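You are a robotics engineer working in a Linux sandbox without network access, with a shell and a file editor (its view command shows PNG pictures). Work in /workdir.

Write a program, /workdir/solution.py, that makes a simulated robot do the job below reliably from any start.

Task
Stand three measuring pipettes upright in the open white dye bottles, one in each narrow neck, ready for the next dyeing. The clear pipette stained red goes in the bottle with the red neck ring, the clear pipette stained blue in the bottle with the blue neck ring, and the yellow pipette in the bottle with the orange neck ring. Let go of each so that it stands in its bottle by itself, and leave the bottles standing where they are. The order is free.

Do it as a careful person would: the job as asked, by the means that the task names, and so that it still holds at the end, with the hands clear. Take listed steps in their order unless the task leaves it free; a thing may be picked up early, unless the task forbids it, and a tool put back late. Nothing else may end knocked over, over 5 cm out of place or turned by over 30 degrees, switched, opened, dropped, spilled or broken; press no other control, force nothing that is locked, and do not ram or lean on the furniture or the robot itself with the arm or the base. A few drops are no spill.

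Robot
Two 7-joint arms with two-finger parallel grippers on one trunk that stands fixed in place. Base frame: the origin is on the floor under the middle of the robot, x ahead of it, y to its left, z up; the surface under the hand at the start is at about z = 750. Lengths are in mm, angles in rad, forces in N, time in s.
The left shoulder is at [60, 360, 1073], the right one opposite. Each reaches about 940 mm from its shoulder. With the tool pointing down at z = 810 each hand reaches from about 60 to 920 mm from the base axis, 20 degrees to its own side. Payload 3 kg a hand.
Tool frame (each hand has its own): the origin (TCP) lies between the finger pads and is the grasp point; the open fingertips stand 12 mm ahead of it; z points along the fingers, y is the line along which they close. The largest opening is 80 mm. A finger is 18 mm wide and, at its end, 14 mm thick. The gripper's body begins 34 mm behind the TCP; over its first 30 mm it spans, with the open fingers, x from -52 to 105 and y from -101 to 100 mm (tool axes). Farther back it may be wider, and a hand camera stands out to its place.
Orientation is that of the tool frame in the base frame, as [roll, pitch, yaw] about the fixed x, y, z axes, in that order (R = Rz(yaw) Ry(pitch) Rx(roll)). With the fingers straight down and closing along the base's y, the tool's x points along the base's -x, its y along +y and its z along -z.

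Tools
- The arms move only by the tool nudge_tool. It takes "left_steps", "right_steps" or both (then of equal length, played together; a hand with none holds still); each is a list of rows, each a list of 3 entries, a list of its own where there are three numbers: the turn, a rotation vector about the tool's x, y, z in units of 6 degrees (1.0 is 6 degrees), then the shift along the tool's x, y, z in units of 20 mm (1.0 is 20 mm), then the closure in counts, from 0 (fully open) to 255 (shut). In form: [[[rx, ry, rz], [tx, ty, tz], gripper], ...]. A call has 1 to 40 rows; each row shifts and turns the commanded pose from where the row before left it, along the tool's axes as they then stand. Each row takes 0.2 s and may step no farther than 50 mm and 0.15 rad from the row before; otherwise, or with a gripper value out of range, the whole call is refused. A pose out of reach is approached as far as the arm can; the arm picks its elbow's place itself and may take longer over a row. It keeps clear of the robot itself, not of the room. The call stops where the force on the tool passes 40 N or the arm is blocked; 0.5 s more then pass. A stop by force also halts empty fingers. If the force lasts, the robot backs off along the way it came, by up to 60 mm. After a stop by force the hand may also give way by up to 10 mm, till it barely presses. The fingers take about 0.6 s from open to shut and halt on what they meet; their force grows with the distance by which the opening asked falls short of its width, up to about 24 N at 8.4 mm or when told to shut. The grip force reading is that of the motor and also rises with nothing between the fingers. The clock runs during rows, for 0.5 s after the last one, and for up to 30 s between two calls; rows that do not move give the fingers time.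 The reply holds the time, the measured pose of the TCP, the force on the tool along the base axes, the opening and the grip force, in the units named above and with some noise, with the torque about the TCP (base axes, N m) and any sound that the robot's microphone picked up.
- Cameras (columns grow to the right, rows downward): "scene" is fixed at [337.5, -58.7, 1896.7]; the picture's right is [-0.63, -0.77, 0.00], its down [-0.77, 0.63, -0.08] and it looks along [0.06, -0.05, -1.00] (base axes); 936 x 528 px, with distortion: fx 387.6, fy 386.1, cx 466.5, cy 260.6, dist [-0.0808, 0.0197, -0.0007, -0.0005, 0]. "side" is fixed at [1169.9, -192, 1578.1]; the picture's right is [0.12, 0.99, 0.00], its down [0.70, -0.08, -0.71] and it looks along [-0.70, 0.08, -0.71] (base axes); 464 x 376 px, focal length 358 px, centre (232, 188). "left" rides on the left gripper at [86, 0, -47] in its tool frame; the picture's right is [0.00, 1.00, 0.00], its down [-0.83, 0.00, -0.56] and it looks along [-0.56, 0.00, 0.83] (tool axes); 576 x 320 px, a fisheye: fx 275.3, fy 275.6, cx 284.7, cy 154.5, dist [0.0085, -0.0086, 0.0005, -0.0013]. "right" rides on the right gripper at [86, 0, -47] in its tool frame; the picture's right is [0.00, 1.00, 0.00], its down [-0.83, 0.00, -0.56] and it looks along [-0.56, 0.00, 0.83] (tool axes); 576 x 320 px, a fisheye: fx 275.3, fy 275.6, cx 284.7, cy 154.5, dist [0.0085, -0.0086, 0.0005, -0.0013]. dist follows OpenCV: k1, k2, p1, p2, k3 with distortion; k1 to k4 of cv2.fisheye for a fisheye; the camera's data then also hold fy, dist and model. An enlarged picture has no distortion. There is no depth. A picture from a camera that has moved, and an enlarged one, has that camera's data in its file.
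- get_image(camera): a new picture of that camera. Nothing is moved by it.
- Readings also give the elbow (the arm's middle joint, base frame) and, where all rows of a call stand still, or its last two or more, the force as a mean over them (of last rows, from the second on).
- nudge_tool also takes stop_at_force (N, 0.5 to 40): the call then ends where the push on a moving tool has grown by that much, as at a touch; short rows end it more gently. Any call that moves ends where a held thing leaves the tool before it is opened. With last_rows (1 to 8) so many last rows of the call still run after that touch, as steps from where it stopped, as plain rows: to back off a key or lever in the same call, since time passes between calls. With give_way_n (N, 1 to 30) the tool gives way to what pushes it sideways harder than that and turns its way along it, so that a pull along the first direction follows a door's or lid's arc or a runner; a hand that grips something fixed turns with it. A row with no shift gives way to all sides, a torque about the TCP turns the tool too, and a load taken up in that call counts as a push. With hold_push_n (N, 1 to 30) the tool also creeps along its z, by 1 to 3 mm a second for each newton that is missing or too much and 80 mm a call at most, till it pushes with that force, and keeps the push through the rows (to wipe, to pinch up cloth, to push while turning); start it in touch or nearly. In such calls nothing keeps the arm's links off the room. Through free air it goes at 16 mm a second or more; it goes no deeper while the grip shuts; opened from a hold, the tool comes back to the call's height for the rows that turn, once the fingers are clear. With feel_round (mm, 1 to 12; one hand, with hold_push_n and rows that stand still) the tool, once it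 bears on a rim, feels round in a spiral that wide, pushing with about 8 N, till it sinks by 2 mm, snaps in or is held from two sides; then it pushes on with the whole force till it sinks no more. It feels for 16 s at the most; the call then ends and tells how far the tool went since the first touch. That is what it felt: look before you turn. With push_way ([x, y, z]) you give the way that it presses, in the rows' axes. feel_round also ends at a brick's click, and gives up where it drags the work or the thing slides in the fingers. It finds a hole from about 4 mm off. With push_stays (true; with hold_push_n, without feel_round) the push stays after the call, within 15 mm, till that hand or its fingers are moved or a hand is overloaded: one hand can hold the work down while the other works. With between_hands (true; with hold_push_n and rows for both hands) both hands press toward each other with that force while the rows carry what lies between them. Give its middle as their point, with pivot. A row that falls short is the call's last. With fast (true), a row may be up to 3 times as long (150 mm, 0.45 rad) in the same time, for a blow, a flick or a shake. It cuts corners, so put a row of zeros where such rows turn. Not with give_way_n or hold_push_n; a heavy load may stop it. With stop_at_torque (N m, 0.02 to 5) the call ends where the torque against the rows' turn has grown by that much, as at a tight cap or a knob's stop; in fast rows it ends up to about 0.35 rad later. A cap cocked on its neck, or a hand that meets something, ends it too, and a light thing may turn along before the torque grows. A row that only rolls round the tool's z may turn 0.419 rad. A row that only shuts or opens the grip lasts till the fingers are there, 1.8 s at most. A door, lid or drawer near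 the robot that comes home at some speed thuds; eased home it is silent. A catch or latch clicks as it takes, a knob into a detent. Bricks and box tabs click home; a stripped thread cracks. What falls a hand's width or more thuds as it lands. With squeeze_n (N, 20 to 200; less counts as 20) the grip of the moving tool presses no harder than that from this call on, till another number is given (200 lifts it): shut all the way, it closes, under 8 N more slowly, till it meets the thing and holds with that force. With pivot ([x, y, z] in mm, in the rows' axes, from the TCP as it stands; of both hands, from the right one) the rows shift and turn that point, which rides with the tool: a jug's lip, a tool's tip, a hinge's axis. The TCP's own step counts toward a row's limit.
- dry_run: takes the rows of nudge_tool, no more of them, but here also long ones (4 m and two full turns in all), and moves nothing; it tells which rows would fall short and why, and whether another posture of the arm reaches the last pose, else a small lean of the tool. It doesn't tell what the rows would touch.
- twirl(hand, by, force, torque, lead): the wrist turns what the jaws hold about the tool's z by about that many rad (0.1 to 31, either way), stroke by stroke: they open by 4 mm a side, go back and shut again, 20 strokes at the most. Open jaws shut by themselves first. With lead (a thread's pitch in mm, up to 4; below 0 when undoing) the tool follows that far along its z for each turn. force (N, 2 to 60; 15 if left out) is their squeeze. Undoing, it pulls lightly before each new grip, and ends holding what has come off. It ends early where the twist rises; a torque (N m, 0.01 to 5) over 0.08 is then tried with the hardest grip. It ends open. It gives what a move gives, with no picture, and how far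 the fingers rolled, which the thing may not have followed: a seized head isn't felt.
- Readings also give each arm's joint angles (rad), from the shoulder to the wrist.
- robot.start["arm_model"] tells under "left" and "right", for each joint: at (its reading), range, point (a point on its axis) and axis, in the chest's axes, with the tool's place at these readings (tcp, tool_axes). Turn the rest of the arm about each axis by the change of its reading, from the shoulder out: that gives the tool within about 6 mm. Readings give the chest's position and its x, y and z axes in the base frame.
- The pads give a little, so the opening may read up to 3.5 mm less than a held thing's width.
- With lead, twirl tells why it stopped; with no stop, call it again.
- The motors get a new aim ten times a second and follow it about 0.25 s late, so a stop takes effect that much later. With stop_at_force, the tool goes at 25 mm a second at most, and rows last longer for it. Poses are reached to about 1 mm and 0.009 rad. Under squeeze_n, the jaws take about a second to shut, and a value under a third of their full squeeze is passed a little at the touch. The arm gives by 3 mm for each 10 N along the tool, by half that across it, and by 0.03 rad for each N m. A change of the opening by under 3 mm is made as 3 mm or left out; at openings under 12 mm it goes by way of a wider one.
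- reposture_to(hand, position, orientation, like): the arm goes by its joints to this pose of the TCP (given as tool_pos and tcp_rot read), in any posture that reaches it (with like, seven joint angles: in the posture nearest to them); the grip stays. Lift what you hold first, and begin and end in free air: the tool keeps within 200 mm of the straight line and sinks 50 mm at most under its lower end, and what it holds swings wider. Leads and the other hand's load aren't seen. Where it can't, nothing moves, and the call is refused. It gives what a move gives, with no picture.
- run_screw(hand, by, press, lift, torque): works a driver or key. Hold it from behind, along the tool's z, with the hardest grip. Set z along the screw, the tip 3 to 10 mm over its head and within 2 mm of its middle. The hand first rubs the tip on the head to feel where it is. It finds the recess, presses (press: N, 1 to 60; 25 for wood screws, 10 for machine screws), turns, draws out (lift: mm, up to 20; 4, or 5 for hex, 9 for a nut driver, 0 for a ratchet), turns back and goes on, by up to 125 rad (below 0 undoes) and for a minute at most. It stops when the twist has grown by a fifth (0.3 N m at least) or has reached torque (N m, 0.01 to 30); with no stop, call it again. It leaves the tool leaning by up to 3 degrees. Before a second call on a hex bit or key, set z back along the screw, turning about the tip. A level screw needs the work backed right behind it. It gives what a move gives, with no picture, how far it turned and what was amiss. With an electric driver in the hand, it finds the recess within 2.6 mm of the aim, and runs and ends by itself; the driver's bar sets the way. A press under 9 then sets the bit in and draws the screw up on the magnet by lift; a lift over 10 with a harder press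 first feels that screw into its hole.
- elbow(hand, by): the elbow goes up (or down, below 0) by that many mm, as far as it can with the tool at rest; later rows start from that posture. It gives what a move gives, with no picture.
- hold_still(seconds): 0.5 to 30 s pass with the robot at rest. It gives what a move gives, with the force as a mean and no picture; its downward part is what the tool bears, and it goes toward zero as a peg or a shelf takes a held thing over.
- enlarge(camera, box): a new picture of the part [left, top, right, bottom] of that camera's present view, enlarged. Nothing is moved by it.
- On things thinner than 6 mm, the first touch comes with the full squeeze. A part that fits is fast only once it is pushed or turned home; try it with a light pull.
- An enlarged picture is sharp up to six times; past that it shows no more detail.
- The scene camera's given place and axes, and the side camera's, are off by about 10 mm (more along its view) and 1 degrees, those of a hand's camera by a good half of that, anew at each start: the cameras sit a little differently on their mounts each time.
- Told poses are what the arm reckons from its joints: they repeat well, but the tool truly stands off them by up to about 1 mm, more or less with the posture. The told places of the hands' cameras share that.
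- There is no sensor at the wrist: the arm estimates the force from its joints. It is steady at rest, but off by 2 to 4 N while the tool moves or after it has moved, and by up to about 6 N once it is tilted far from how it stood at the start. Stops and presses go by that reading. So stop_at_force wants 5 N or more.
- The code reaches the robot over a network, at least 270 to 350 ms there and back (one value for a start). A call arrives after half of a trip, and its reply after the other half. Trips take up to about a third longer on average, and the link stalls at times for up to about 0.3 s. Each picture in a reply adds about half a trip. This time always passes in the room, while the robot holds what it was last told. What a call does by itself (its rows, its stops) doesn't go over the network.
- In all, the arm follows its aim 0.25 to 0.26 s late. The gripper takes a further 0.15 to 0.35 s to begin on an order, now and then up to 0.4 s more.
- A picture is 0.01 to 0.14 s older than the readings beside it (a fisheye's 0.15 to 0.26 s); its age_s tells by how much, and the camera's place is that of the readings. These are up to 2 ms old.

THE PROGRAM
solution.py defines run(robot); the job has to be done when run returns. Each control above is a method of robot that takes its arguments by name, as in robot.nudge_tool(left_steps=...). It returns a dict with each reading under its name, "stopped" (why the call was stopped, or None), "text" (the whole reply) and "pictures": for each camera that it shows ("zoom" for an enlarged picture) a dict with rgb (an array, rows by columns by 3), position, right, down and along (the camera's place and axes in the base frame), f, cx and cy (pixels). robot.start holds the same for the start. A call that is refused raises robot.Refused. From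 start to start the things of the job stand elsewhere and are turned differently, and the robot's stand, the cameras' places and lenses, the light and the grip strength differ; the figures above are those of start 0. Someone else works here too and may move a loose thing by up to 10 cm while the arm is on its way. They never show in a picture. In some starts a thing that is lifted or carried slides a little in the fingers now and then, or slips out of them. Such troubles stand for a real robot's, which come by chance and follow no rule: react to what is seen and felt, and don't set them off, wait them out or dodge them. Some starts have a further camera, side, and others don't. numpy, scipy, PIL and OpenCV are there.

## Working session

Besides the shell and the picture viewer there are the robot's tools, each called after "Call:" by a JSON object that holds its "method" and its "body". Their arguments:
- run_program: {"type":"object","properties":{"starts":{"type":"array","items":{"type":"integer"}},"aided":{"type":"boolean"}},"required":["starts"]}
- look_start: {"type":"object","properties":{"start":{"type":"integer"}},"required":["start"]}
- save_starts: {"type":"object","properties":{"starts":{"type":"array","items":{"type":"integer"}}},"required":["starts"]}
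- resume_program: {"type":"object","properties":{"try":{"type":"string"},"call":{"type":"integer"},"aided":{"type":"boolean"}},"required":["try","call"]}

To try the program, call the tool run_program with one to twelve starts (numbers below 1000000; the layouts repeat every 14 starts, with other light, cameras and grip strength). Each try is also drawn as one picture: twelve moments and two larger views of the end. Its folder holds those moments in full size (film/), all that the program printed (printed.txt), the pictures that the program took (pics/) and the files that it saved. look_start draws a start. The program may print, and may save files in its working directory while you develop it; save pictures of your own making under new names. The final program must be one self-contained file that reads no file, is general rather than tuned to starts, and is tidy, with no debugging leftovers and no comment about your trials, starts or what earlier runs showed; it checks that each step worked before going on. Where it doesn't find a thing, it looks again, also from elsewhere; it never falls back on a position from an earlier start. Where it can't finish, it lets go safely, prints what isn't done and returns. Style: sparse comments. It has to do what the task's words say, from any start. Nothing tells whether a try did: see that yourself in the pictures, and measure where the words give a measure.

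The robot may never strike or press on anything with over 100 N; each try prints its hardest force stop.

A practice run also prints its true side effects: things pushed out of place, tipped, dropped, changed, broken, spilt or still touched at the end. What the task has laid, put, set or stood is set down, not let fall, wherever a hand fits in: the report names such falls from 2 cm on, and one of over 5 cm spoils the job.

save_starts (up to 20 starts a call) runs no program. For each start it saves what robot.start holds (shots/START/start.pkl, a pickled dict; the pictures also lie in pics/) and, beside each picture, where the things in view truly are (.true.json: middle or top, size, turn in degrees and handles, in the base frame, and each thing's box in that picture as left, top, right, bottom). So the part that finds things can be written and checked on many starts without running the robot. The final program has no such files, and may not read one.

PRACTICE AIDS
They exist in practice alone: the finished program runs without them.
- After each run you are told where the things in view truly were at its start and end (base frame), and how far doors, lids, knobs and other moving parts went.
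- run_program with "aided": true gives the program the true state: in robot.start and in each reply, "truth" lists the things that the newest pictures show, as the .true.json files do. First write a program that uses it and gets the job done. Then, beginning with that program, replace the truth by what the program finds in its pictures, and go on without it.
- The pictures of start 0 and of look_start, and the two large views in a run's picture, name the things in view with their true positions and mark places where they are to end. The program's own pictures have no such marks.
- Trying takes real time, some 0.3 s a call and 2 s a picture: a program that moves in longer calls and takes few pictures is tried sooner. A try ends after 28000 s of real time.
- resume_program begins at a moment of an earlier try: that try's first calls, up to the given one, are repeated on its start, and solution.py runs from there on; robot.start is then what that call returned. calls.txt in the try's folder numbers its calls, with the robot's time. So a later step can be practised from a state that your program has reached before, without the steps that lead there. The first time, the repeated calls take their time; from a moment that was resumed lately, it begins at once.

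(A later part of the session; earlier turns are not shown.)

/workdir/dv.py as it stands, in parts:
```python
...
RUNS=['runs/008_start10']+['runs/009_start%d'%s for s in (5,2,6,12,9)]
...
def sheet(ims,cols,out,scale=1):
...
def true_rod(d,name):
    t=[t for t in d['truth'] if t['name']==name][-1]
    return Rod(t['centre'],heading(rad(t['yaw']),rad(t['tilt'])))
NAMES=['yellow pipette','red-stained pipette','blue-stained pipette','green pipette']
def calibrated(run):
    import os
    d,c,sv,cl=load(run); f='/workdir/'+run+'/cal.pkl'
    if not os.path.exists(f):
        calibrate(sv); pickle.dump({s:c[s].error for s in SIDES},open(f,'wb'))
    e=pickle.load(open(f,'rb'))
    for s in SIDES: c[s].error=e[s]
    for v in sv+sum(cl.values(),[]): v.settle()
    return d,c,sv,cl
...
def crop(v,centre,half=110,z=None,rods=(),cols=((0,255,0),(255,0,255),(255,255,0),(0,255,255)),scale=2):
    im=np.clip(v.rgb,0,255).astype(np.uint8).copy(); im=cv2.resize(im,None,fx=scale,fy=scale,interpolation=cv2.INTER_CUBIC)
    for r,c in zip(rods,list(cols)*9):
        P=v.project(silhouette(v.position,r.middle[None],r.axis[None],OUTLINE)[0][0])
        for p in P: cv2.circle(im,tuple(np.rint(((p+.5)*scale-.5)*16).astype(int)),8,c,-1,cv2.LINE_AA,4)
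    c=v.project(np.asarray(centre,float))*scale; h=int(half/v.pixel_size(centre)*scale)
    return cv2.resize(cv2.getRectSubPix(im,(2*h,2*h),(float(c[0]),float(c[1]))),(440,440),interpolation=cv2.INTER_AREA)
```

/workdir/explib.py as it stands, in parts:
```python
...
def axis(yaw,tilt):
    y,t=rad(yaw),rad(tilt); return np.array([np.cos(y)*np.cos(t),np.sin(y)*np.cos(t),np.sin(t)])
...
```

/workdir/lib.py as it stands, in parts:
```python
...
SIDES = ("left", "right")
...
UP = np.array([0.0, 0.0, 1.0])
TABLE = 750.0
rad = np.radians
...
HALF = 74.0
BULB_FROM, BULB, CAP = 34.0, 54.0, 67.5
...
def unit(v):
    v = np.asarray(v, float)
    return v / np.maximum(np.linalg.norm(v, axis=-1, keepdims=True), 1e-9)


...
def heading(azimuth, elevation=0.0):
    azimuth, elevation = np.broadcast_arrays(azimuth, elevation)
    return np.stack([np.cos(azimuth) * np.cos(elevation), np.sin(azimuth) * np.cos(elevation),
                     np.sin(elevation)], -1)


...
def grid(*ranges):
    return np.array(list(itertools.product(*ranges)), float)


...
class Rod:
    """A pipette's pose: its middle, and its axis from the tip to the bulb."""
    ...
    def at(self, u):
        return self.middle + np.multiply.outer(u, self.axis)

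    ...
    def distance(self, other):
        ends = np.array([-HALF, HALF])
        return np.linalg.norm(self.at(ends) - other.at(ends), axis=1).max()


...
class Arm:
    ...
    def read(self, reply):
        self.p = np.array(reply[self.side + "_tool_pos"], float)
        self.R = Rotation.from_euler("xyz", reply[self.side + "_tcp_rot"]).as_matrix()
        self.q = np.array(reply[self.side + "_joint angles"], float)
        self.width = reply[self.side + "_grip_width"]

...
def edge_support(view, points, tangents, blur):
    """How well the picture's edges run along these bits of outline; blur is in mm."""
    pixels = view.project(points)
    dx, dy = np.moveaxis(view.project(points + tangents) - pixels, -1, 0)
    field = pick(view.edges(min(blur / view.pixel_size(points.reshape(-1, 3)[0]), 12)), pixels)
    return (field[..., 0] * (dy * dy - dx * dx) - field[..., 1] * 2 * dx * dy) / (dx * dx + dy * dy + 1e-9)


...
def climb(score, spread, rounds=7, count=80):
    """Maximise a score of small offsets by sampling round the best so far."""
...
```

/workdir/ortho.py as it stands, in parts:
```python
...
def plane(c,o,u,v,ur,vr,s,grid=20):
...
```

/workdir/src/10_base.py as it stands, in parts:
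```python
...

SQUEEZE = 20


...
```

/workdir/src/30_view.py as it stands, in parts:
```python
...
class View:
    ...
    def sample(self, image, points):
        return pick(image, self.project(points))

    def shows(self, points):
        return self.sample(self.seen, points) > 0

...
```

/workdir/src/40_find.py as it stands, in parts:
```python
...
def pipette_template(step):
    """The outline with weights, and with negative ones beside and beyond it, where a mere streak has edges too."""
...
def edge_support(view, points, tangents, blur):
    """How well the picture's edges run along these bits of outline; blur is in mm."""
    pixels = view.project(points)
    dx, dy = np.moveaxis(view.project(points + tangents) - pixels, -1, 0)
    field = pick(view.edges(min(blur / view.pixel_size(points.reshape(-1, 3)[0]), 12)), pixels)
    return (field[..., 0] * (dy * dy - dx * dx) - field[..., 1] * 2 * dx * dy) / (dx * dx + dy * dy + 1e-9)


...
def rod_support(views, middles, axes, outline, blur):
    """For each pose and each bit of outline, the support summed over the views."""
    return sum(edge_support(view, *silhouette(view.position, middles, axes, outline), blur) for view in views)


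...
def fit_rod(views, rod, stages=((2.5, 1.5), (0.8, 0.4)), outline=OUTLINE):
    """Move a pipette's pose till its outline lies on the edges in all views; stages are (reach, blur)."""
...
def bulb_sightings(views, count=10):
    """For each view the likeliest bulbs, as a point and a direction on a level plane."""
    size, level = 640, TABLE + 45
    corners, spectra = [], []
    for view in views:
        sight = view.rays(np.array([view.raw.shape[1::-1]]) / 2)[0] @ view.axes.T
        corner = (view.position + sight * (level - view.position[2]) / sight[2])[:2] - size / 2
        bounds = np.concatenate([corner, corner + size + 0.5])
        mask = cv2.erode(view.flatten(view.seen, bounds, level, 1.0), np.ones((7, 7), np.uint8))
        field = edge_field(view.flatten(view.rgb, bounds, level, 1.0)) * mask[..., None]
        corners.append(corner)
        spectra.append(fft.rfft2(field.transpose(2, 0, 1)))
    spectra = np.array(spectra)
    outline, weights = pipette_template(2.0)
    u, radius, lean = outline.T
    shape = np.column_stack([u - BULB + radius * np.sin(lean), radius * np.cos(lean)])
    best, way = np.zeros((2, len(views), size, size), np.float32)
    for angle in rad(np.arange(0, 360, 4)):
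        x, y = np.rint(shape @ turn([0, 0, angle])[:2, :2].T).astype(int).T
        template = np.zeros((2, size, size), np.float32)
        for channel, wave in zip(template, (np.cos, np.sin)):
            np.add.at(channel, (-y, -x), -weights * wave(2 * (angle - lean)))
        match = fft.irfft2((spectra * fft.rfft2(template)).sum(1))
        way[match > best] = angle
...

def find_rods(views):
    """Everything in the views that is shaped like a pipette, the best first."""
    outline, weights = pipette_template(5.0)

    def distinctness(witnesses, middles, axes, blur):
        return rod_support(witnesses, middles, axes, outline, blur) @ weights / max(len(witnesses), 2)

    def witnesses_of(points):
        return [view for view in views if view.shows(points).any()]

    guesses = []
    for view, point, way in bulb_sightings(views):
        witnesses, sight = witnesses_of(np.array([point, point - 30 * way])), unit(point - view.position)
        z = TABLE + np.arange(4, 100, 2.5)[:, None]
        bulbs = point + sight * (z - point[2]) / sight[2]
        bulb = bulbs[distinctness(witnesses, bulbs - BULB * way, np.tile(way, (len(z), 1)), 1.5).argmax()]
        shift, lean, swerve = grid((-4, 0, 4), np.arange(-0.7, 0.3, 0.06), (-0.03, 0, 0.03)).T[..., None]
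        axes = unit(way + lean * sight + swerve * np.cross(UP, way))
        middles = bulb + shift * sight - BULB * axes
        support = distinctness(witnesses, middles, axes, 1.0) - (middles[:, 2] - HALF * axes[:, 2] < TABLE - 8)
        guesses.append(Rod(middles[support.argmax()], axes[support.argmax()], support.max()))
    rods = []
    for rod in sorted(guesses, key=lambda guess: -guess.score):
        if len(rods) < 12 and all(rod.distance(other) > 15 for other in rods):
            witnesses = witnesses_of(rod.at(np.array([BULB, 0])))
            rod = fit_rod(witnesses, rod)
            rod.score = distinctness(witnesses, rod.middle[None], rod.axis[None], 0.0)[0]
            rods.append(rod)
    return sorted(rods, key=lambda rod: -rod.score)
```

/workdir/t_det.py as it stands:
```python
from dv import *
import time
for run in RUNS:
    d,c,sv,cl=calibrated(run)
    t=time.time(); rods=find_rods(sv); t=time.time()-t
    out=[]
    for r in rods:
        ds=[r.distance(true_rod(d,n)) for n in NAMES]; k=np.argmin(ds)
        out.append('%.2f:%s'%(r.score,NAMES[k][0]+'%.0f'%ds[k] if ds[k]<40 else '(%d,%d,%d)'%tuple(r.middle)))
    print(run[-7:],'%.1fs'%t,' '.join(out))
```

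View /workdir/v/a.png

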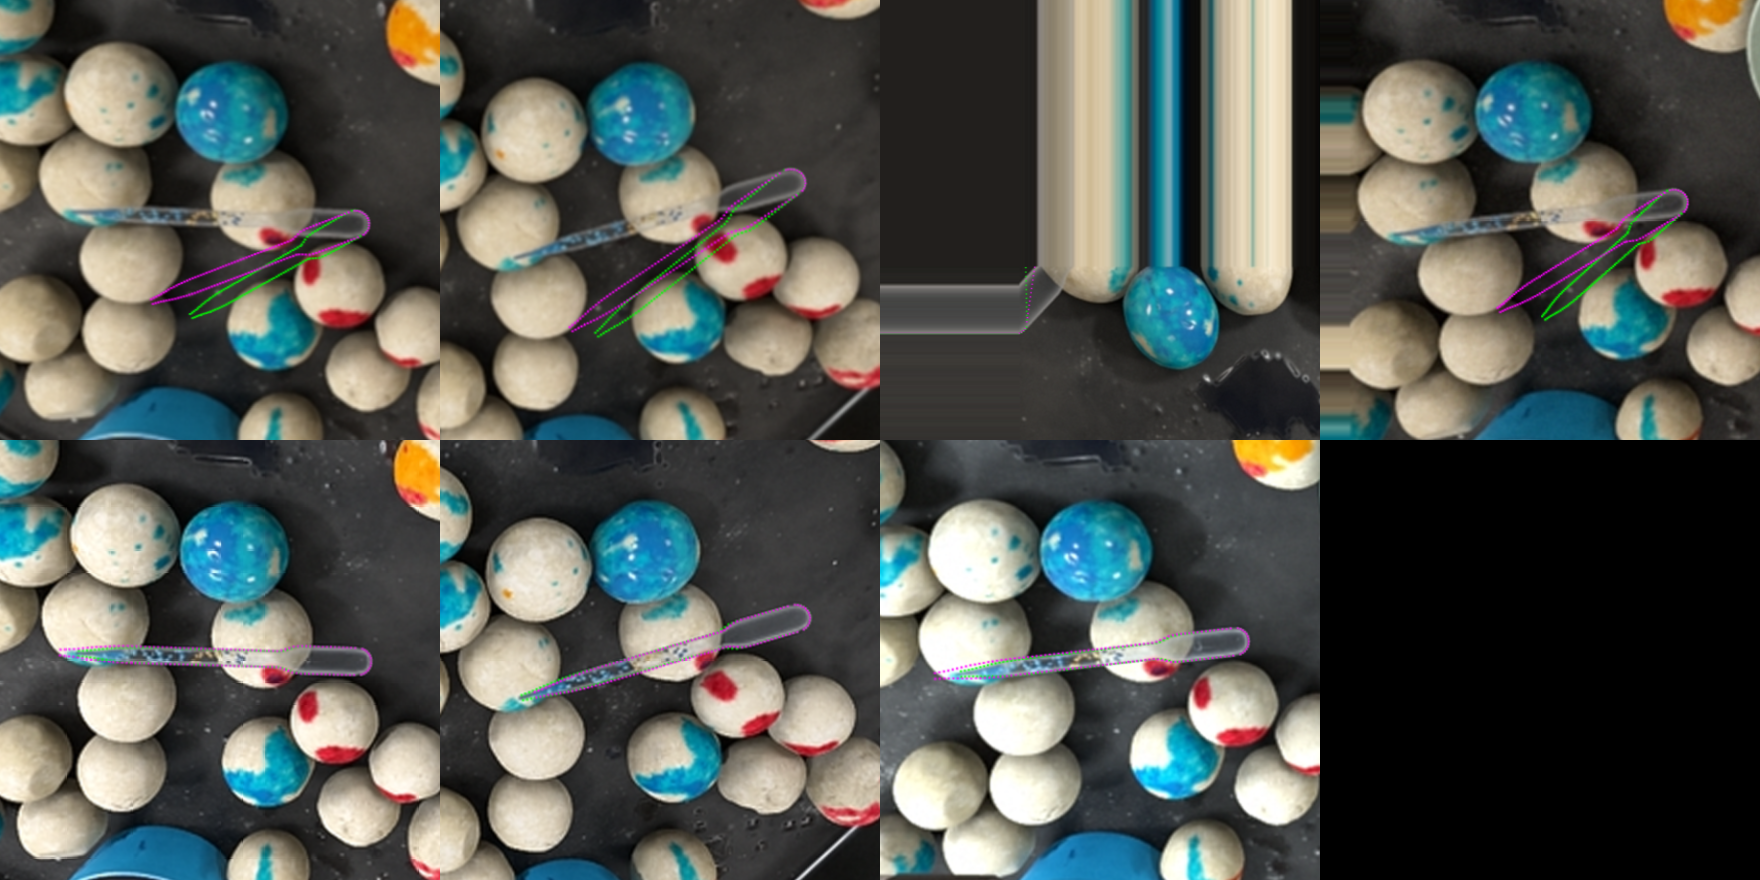

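```bash
cd /workdir && python3 - <<'EOF'
s=open('/workdir/src/40_find.py').read()
s=s.replace("""    return (field[..., 0] * (dy * dy - dx * dx) - field[..., 1] * 2 * dx * dy) / (dx * dx + dy * dy + 1e-9)
""","""    along = (field[..., 0] * (dy * dy - dx * dx) - field[..., 1] * 2 * dx * dy) / (dx * dx + dy * dy + 1e-9)
    return np.maximum(along, 0)
""")
s=s.replace("u - BULB + radius * np.sin(lean)","u - CAP + radius * np.sin(lean)")
s=s.replace("For each view the likeliest bulbs, as a point and a direction on a level plane.","For each view the likeliest bulb ends, as a point and a direction on a level plane.")
i=s.index("def find_rods")
s=s[:i]+'''def find_rods(views, near=None):
    """Everything in the views that is shaped like a pipette, the best first."""
    outline, weights = pipette_template(5.0)

    def best_of(witnesses, ends, axes, blur):
        ends, axes = np.broadcast_arrays(np.atleast_2d(ends), axes)
        middles = ends - CAP * axes
        support = rod_support(witnesses, middles, axes, outline, blur) @ weights / max(len(witnesses), 2)
        support -= middles[:, 2] - HALF * axes[:, 2] < TABLE - 8
        return Rod(middles[support.argmax()], axes[support.argmax()], support.max())

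    def witnesses_of(end, way):
        return [view for view in views if view.shows(np.array([end, end - 40 * way])).all()]

    guesses = []
    for view, point, way in bulb_sightings(views):
        if near is None or np.linalg.norm(point[:2] - near[:2]) < 200:
            sight, z = unit(point - view.position), TABLE + np.arange(4, 100, 2.0)[:, None]
            witnesses = witnesses_of(point, way) or [view]
            guesses.append(best_of(witnesses, point + sight * (z - point[2]) / sight[2], way, 1.2))
    ends, rods = [], []
    for guess in sorted(guesses, key=lambda guess: -guess.score):
        end, azimuth = guess.at(CAP), np.arctan2(guess.axis[1], guess.axis[0])
        witnesses = witnesses_of(end, guess.axis)
        if len(ends) < 14 and witnesses and all(np.linalg.norm(end - other) > 8 for other in ends):
            ends.append(end)
            swerve, rise = rad(grid(np.arange(-48, 49, 2), np.arange(-12, 43, 3))).T
            rod = fit_rod(witnesses, best_of(witnesses, end, heading(azimuth + swerve, rise), 1.2))
            rods.append(best_of(witnesses, rod.at(CAP), rod.axis, 0.0))
    return sorted(rods, key=lambda rod: -rod.score)
'''
open('/workdir/src/40_find.py','w').write(s)
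EOF
cat >> t_det.py <<'EOF'
    for n in cl:
        T=true_rod(d,n); t=time.time(); rods=find_rods(cl[n],T.middle); t=time.time()-t
        print('      ',n[:5],'%.1fs'%t,['%.2f:%.0f'%(r.score,r.distance(T)) for r in rods[:4]])
EOF
python3 t_det.py
```

```text
start10 6.3s 0.72:r3 0.72:g4 0.62:y3 0.53:b33 0.42:g21 0.36:(807,-268,803) 0.32:(976,276,754) 0.31:(935,-360,756) 0.26:(883,-401,762) 0.26:(552,-73,762) 0.25:(655,183,753) 0.23:(622,-444,784) 0.22:(515,-295,764) -0.76:(927,-229,745)
       yello 4.5s ['0.69:3', '0.64:216', '0.62:215', '0.33:228']
       red-s 4.3s ['0.68:3', '0.51:361', '0.48:240', '0.27:163']
       blue- 3.5s ['0.62:2', '0.39:292', '0.32:230', '0.31:192']
_start5 6.2s 0.70:g2 0.65:r3 0.52:b2 0.51:y0 0.41:(629,436,763) 0.37:(709,-333,812) 0.35:(628,449,767) 0.34:(876,227,755) 0.33:(1040,298,776) 0.31:(563,372,753) 0.31:(464,-110,783) 0.30:(607,437,761) 0.27:(492,-409,817) -0.72:(974,354,746)
       yello 4.7s ['0.65:1', '0.21:231', '0.19:213', '0.19:35']
       red-s 5.0s ['0.65:2', '0.48:239', '0.29:207', '0.29:161']
       blue- 4.7s ['0.52:1', '0.32:226', '0.31:232', '0.31:267']
_start2 5.7s 0.70:g1 0.66:y3 0.62:r2 0.56:b25 0.39:(761,-262,804) 0.37:g20 0.32:(927,278,755) 0.31:(515,-60,783) 0.28:(1094,-199,776) 0.26:(635,317,755) 0.26:(852,-141,778) 0.25:(505,-385,785) -0.67:(688,494,750) -0.72:(454,-237,763)
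       yello 4.2s ['0.63:215', '0.62:216', '0.61:2', '0.37:283']
       red-s 4.1s ['0.70:3', '0.56:240', '0.33:13', '0.28:240']
       blue- 3.6s ['0.65:1', '0.34:254', '0.31:157', '0.28:98']
_start6 6.7s 0.71:r1 0.69:g2 0.61:y2 0.58:b7 0.47:(830,-351,768) 0.30:(532,-358,784) 0.28:(793,-179,771) 0.26:(364,157,753) 0.25:(1000,-104,785) 0.24:(1092,-146,777) 0.24:(742,69,759) 0.23:(1106,-141,764) 0.21:(1096,23,781) -0.68:(616,471,750)
       yello 5.4s ['0.67:2', '0.28:148', '0.28:148', '0.19:213']
       red-s 3.9s ['0.63:2', '0.53:240', '0.26:126', '0.25:267']
       blue- 4.0s ['0.63:1', '0.29:188', '0.29:255', '0.27:226']
start12 5.9s 0.66:r2 0.61:g3 0.54:b8 0.53:y5 0.36:(761,-261,809) 0.34:g21 0.33:(903,-153,789) 0.32:(925,274,756) 0.30:(554,-384,821) 0.29:(767,318,754) 0.27:(506,-67,766) 0.26:(1062,-181,821) 0.25:(1004,-169,779) 0.24:(460,-231,769)
       yello 4.2s ['0.67:4', '0.17:223', '0.16:66', '0.15:129']
       red-s 3.7s ['0.66:2', '0.49:237', '0.30:124', '0.29:176']
       blue- 3.6s ['0.53:4', '0.27:229', '0.26:189', '0.26:213']
_start9 5.9s 0.71:g2 0.70:r3 0.59:b2 0.48:y2 0.37:(608,485,760) 0.35:(874,271,750) 0.34:(564,422,752) 0.33:(721,-244,803) 0.26:(1023,-191,791) 0.25:(470,-68,786) 0.25:(475,-62,796) 0.25:(492,-365,824) -0.61:(770,-403,749) -0.66:(606,494,757)
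       yello 4.5s ['0.67:2', '0.23:43', '0.20:139', '0.17:269']
       red-s 4.2s ['0.64:3', '0.48:241', '0.27:126', '0.26:159']
       blue- 4.1s ['0.66:1', '0.38:293', '0.32:267', '0.30:190']
```

```bash
cd /workdir && cat >> src/35_calib.py <<'EOF'


def balance_colours(camera, views):
    """Set the camera's gains so that what is nearly grey comes out grey."""
    pixels = np.vstack([view.raw[::4, ::4].reshape(-1, 3) for view in views if view.camera is camera]) + 1.0
    pixels = pixels[(pixels.min(1) > 35) & (pixels.max(1) < 245)]
    tint = np.log(pixels) - np.log(pixels).mean(1, keepdims=True)
    cast = np.zeros(3)
    for reach in (0.25, 0.15, 0.1):
        cast = np.median(tint[np.linalg.norm(tint - cast, axis=1) < reach], axis=0)
    camera.gains = np.exp(-cast)
EOF
python3 - <<'EOF'
s=open('/workdir/dv.py').read()
s=s.replace("    for s in SIDES: c[s].error=e[s]\n","    for s in SIDES: c[s].error=e[s]; balance_colours(c[s],sv)\n")
open('/workdir/dv.py','w').write(s)
EOF
cat > t_col.py <<'EOF'
from dv import *
ims=[]
for run in RUNS:
    d,c,sv,cl=calibrated(run); print(c['left'].gains,c['right'].gains)
    for n in NAMES:
        T=true_rod(d,n); vs=[v for v in sv if v.shows(T.at(np.array([-60,70.]))).all()]
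        r=fit_rod(vs,T); v=vs[0]
        side=unit(np.cross(r.axis,r.middle-v.position))
        U,V=np.meshgrid(np.arange(-80,80,.4),np.arange(-14,14.1,.4))
        A=v.sample(v.rgb,r.at(U)+V[...,None]*side); ims.append(A)
        H=cv2.cvtColor(A/255,cv2.COLOR_RGB2HSV)
        f=lambda u0,u1,w=2.:np.median(H[(U>u0)&(U<u1)&(abs(V)<w)],0)
        print('  ',n[:5],'bulb',f(42,64),'stem',f(-45,-20),'tip',f(-65,-52,1),'bg',np.median(H[(U>42)&(abs(V)>9)],0))
sheet(ims,4,'v/a.png',1.1)
EOF
python3 t_col.py
```

```text
[1.02 0.99 0.98] [1.03 1.   0.97]
   yello bulb [45.19  0.73  0.63] stem [44.36  0.73  0.63] tip [41.78  0.66  0.65] bg [23.41  0.6   0.63]
   red-s bulb [211.74   0.1    0.32] stem [342.74   0.31   0.49] tip [337.5    0.16   0.38] bg [194.6    0.06   0.13]
   blue- bulb [211.97   0.09   0.22] stem [204.56   0.31   0.38] tip [203.67   0.48   0.55] bg [45.02  0.16  0.19]
   green bulb [84.79  0.46  0.44] stem [81.57  0.45  0.45] tip [72.54  0.43  0.45] bg [22.75  0.6   0.58]
[1. 1. 1.] [1.02 1.   0.98]
   yello bulb [44.9   0.74  0.68] stem [43.75  0.68  0.68] tip [40.09  0.64  0.67] bg [23.3   0.61  0.63]
   red-s bulb [215.72   0.07   0.36] stem [346.18   0.31   0.54] tip [342.94   0.15   0.43] bg [100.08   0.02   0.17]
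   blue- bulb [212.04   0.07   0.29] stem [203.71   0.24   0.49] tip [202.15   0.43   0.62] bg [51.88  0.03  0.18]
   green bulb [95.31  0.44  0.52] stem [83.07  0.45  0.51] tip [71.48  0.45  0.49] bg [22.48  0.62  0.5 ]
[0.95 0.99 1.06] [0.95 0.99 1.05]
   yello bulb [46.22  0.76  0.62] stem [45.25  0.7   0.62] tip [43.3   0.68  0.62] bg [23.58  0.62  0.55]
   red-s bulb [214.09   0.08   0.32] stem [345.7    0.35   0.49] tip [345.69   0.17   0.36] bg [163.78   0.02   0.16]
   blue- bulb [219.01   0.07   0.22] stem [204.48   0.31   0.42] tip [203.76   0.44   0.58] bg [40.26  0.12  0.17]
   green bulb [85.12  0.48  0.42] stem [83.09  0.47  0.43] tip [74.21  0.46  0.42] bg [23.57  0.61  0.55]
[1.04 0.99 0.97] [1. 1. 1.]
   yello bulb [45.2   0.71  0.69] stem [45.12  0.72  0.68] tip [45.2   0.7   0.67] bg [23.3   0.58  0.71]
   red-s bulb [218.82   0.08   0.34] stem [346.21   0.42   0.55] tip [345.63   0.25   0.38] bg [105.08   0.02   0.19]
   blue- bulb [219.23   0.07   0.24] stem [203.97   0.31   0.42] tip [202.15   0.54   0.66] bg [39.92  0.07  0.18]
   green bulb [83.97  0.47  0.55] stem [83.05  0.45  0.56] tip [72.87  0.44  0.56] bg [23.65  0.61  0.76]
[0.98 0.98 1.04] [0.99 0.98 1.04]
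   yello bulb [45.64  0.7   0.65] stem [44.25  0.65  0.67] tip [42.75  0.66  0.67] bg [23.08  0.56  0.66]
   red-s bulb [215.22   0.08   0.33] stem [346.61   0.36   0.51] tip [346.08   0.19   0.37] bg [179.21   0.02   0.17]
   blue- bulb [213.33   0.06   0.23] stem [204.13   0.31   0.42] tip [203.48   0.46   0.59] bg [42.24  0.08  0.18]
   green bulb [87.89  0.42  0.52] stem [83.1   0.43  0.51] tip [73.06  0.43  0.5 ] bg [22.46  0.36  0.5 ]
[1.06 0.99 0.96] [1.03 1.   0.97]
   yello bulb [45.77  0.75  0.75] stem [43.29  0.63  0.78] tip [39.98  0.6   0.77] bg [24.24  0.59  0.76]
   red-s bulb [214.5    0.08   0.4 ] stem [346.59   0.39   0.65] tip [347.52   0.21   0.44] bg [201.57   0.02   0.22]
   blue- bulb [213.75   0.07   0.31] stem [200.8    0.27   0.58] tip [203.06   0.41   0.76] bg [54.48  0.02  0.19]
   green bulb [99.41  0.45  0.58] stem [93.33  0.46  0.57] tip [70.52  0.44  0.57] bg [22.28  0.6   0.56]
```

View /workdir/v/a.png

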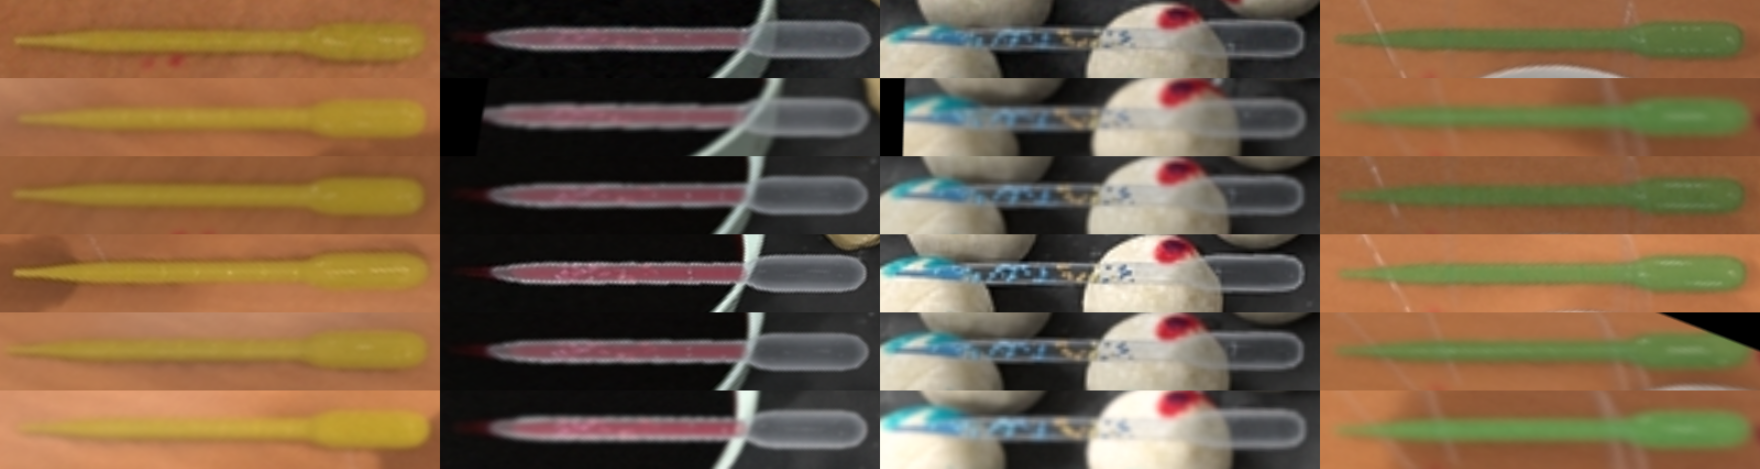

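```bash
cd /workdir && cat >> src/40_find.py <<'EOF'


def hue_of(rgb):
    """Hue in degrees, and the spread between the channels."""
    r, g, b = np.moveaxis(rgb, -1, 0)
    return np.degrees(np.arctan2(np.sqrt(3) * (g - b), 2 * r - g - b)), np.ptp(rgb, axis=-1)


def has_hue(rgb, window, least):
    hue, spread = hue_of(rgb)
    return ((hue - window[0]) % 360 < window[1] - window[0]) & (spread > least)


def stains(views, rod):
    """For each colour the share of the stem that has it, once what shines through is taken off."""
    u, offset = np.meshgrid(np.arange(-62, -14, 1.0), (-1.2, 0, 1.2))
    shares = []
    for view in views:
        side = unit(np.cross(rod.axis, rod.middle - view.position))
        shown = view.shows(rod.at(u))
        inner = view.sample(view.rgb, rod.at(u) + offset[..., None] * side)
        own = np.array([inner - 0.5 * view.sample(view.rgb, rod.at(u) + d * side) for d in (-7, 7)] + [inner])
        if shown.mean() > 0.5:
            shares.append([has_hue(own[:3 if name == "yellow" else 2], window, 0.15 * inner.max(-1)).all(0)[shown].mean()
                           for name, window in STAIN_HUES.items()])
    return dict(zip(STAIN_HUES, np.percentile(shares, 65, axis=0) if shares else np.zeros(3)))
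EOF
python3 - <<'EOF'
s=open('/workdir/src/10_base.py').read()
s=s.replace("SQUEEZE = 20\n",'''STAIN_HUES = {"red": (-40, 2), "blue": (188, 240), "yellow": (38, 76)}
RING_HUES = {"red": (-30, 8), "blue": (198, 245), "orange": (13, 38)}
BOTTLE_FOR = {"red": "red", "blue": "blue", "yellow": "orange"}

SQUEEZE = 20
''')
open('/workdir/src/10_base.py','w').write(s)
EOF
cat > t_det.py <<'EOF'
from dv import *
import time
for run in RUNS:
    d,c,sv,cl=calibrated(run)
    t=time.time(); rods=find_rods(sv); t=time.time()-t
    out=[]
    for r in rods:
        ds=[r.distance(true_rod(d,n)) for n in NAMES]; k=np.argmin(ds); st=stains(sv,r)
        if max(st.values())>0.03 or ds[k]<40: out.append('%.2f:%s %s'%(r.score,NAMES[k][0]+'%.0f'%ds[k] if ds[k]<40 else '(%d,%d,%d)'%tuple(r.middle),np.array(list(st.values()))))
    print(run[-7:],'%.1fs'%t,' | '.join(out))
EOF
python3 t_det.py; ls runs/002_start0/pics runs/003_start0/pics | tr '\n' ' '
```

```text
start10 5.6s 0.72:r3 [0.9 0.  0. ] | 0.72:g4 [0. 0. 0.] | 0.62:y3 [0. 0. 1.] | 0.53:b33 [0.   0.88 0.01] | 0.42:g21 [0. 0. 0.] | 0.25:(655,183,753) [0. 0. 1.]
_start5 5.5s 0.70:g2 [0. 0. 0.] | 0.65:r3 [0.92 0.   0.  ] | 0.52:b2 [0.  0.9 0. ] | 0.51:y0 [0.   0.   0.99] | 0.41:(629,436,763) [0.94 0.   0.  ] | 0.35:(628,449,767) [0.85 0.   0.  ] | 0.30:(607,437,761) [0.38 0.   0.  ] | 0.27:(492,-409,817) [0.   0.08 0.44]
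_start2 5.2s 0.70:g1 [0. 0. 0.] | 0.66:y3 [0. 0. 1.] | 0.62:r2 [0.85 0.   0.  ] | 0.56:b25 [0.   0.86 0.  ] | 0.37:g20 [0. 0. 0.] | 0.28:(1094,-199,776) [0.   0.74 0.  ]
_start6 5.8s 0.71:r1 [0.92 0.   0.  ] | 0.69:g2 [0. 0. 0.] | 0.61:y2 [0. 0. 1.] | 0.58:b7 [0.   0.95 0.  ] | 0.27:(793,-179,770) [0.   0.22 0.  ] | 0.26:(364,157,753) [0. 0. 1.] | 0.24:(1092,-146,777) [0.   0.45 0.  ] | 0.24:(742,69,758) [0.03 0.   0.  ] | 0.23:(1109,-142,764) [0.   0.53 0.  ]
start12 5.7s 0.66:r2 [0.91 0.   0.  ] | 0.61:g3 [0. 0. 0.] | 0.54:b8 [0.   0.9  0.01] | 0.53:y4 [0. 0. 1.] | 0.34:g22 [0. 0. 0.] | 0.30:(554,-384,821) [0.   0.02 0.04] | 0.26:(1062,-181,821) [0.   0.33 0.  ] | 0.25:(1005,-167,781) [0.   0.32 0.  ]
_start9 5.6s 0.71:g2 [0. 0. 0.] | 0.70:r3 [0.99 0.   0.  ] | 0.59:b2 [0.   0.82 0.  ] | 0.48:y2 [0.   0.   0.99] | 0.37:(608,485,760) [0.58 0.   0.  ] | 0.26:(1023,-191,791) [0.   0.32 0.  ] | 0.25:(492,-365,824) [0.   0.55 0.56] | -0.66:(606,495,758) [0.59 0.   0.  ]
runs/002_start0/pics: 000_left.json 000_left.png 000_right.json 000_right.png 000_scene.json 000_scene.png 000_side.json 000_side.png 002_zoom.json 002_zoom.png 004_zoom.json 004_zoom.png 007_zoom.json 007_zoom.png 009_zoom.json 009_zoom.png 012_zoom.json 012_zoom.png 013_left.json 013_left.png 014_zoom.json 014_zoom.png 015_zoom.json 015_zoom.png 016_side.json 016_side.png  runs/003_start0/pics: 000_left.json 000_left.png 000_right.json 000_right.png 000_scene.json 000_scene.png 000_side.json 000_side.png 002_zoom.json 002_zoom.png 004_zoom.json 004_zoom.png 009_zoom.json 009_zoom.png 013_zoom.json 013_zoom.png 015_zoom.json 015_zoom.png 016_zoom.json 016_zoom.png 019_zoom.json 019_zoom.png 020_right.json 020_right.png 021_zoom.json 021_zoom.png 
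```

```bash
cd /workdir && python3 -c "
from dv import *
ims=[]
for run in RUNS[1:4]:
    d,c,sv,cl=calibrated(run)
    B=[t['centre'] for t in d['truth'] if t['name']=='dye bottle']
    for b in B[:3]:
        p=np.array([b[0],b[1],850.])
        vs=[v for v in sv+cl[NAMES[0]] if v.shows(p)]
        ims+=[crop(v,p,half=45) for v in (vs[0],vs[-1])]
sheet(ims,6,'v/a.png',0.7)
"
```

```text
(no output)
```

View /workdir/v/a.png

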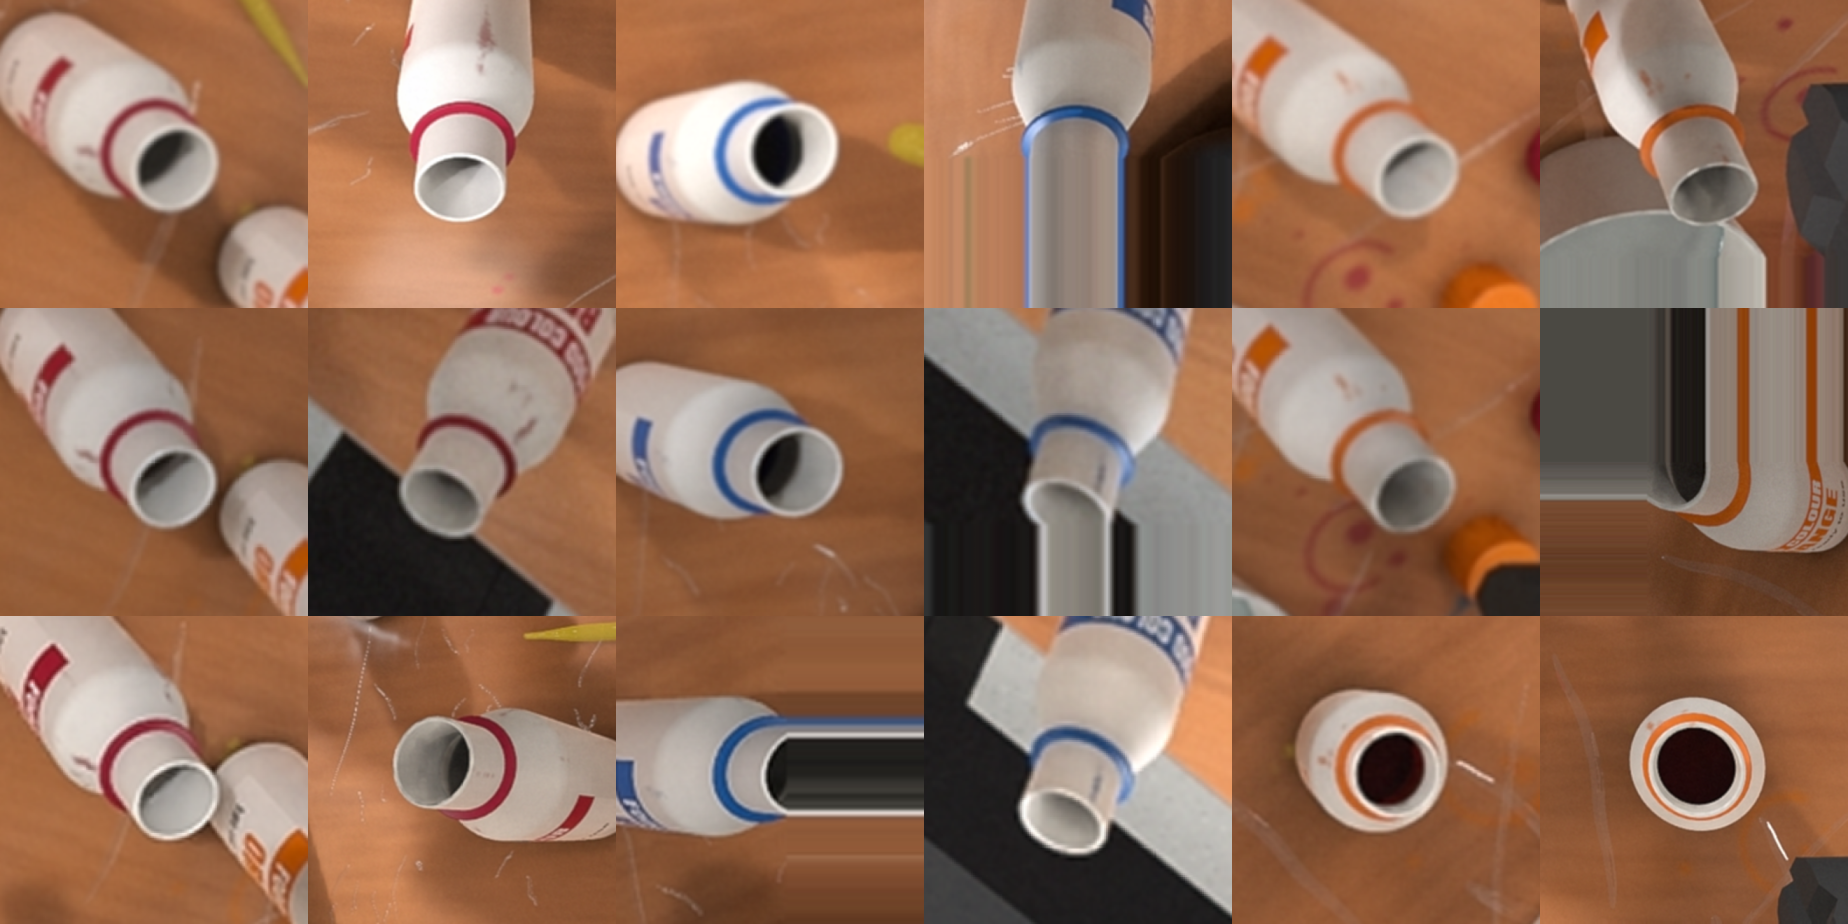

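```bash
cd /workdir && cat > t_bot.py <<'EOF'
from dv import *
Rr,Z=np.meshgrid(np.arange(8,24,.1),np.arange(6,-60,-.1))
acc=[];sil=[];col=[]
for run in RUNS:
    d,c,sv,cl=calibrated(run)
    for b in [t['centre'] for t in d['truth'] if t['name']=='dye bottle' and t['centre'][1]<300]:
        rim=np.array([b[0],b[1],866.])
        for v in sv+cl[NAMES[0]]:
            if not v.shows(rim+grid((-25,25),(-25,25),(0,-40))).all(): continue
            A=rad(np.arange(0,360,10))
            def sc(x):
                P=rim+np.c_[x,0*x[:,0]][:,None]+12*heading(A)
                return edge_support(v,P,np.broadcast_to(heading(A+np.pi/2),P.shape),0.4).mean(1)
            x=climb(sc,[1.5,1.5]); r=rim+[*x,0]
            to=v.position-r; az=np.arctan2(to[1],to[0]); off=np.degrees(np.arctan2(np.hypot(*to[:2]),to[2]))
            E=0
            for a in az+rad(np.array([-70,-50,-25,0,25,50,70])):
                P=r+Rr[...,None]*heading(a)+Z[...,None]*UP
                E=E+edge_support(v,P,np.broadcast_to(heading(a+np.pi/2),P.shape),0)/7
            acc.append(E)
            if off>30: 
                col.append(sum(v.sample(v.rgb,r+Rr[...,None]*heading(az+s)+Z[...,None]*UP) for s in (-1.57,1.57))/2)
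E=np.mean(acc,0); print(len(acc),len(col))
pk=(E==ndimage.maximum_filter(E,15))&(E>0.3)
for y,x in zip(*np.nonzero(pk)): print('r %.1f z %.1f %.2f'%(Rr[y,x],Z[y,x],E[y,x]))
sheet([E*300,np.mean(col,0)],2,'v/a.png',1.2)
EOF
python3 t_bot.py
```

```text
84 39
r 11.5 z -0.7 0.57
r 13.0 z -17.3 0.68
r 15.7 z -19.2 0.67
r 12.3 z -22.6 0.52
r 22.0 z -39.1 0.42
r 22.2 z -51.7 0.45
```

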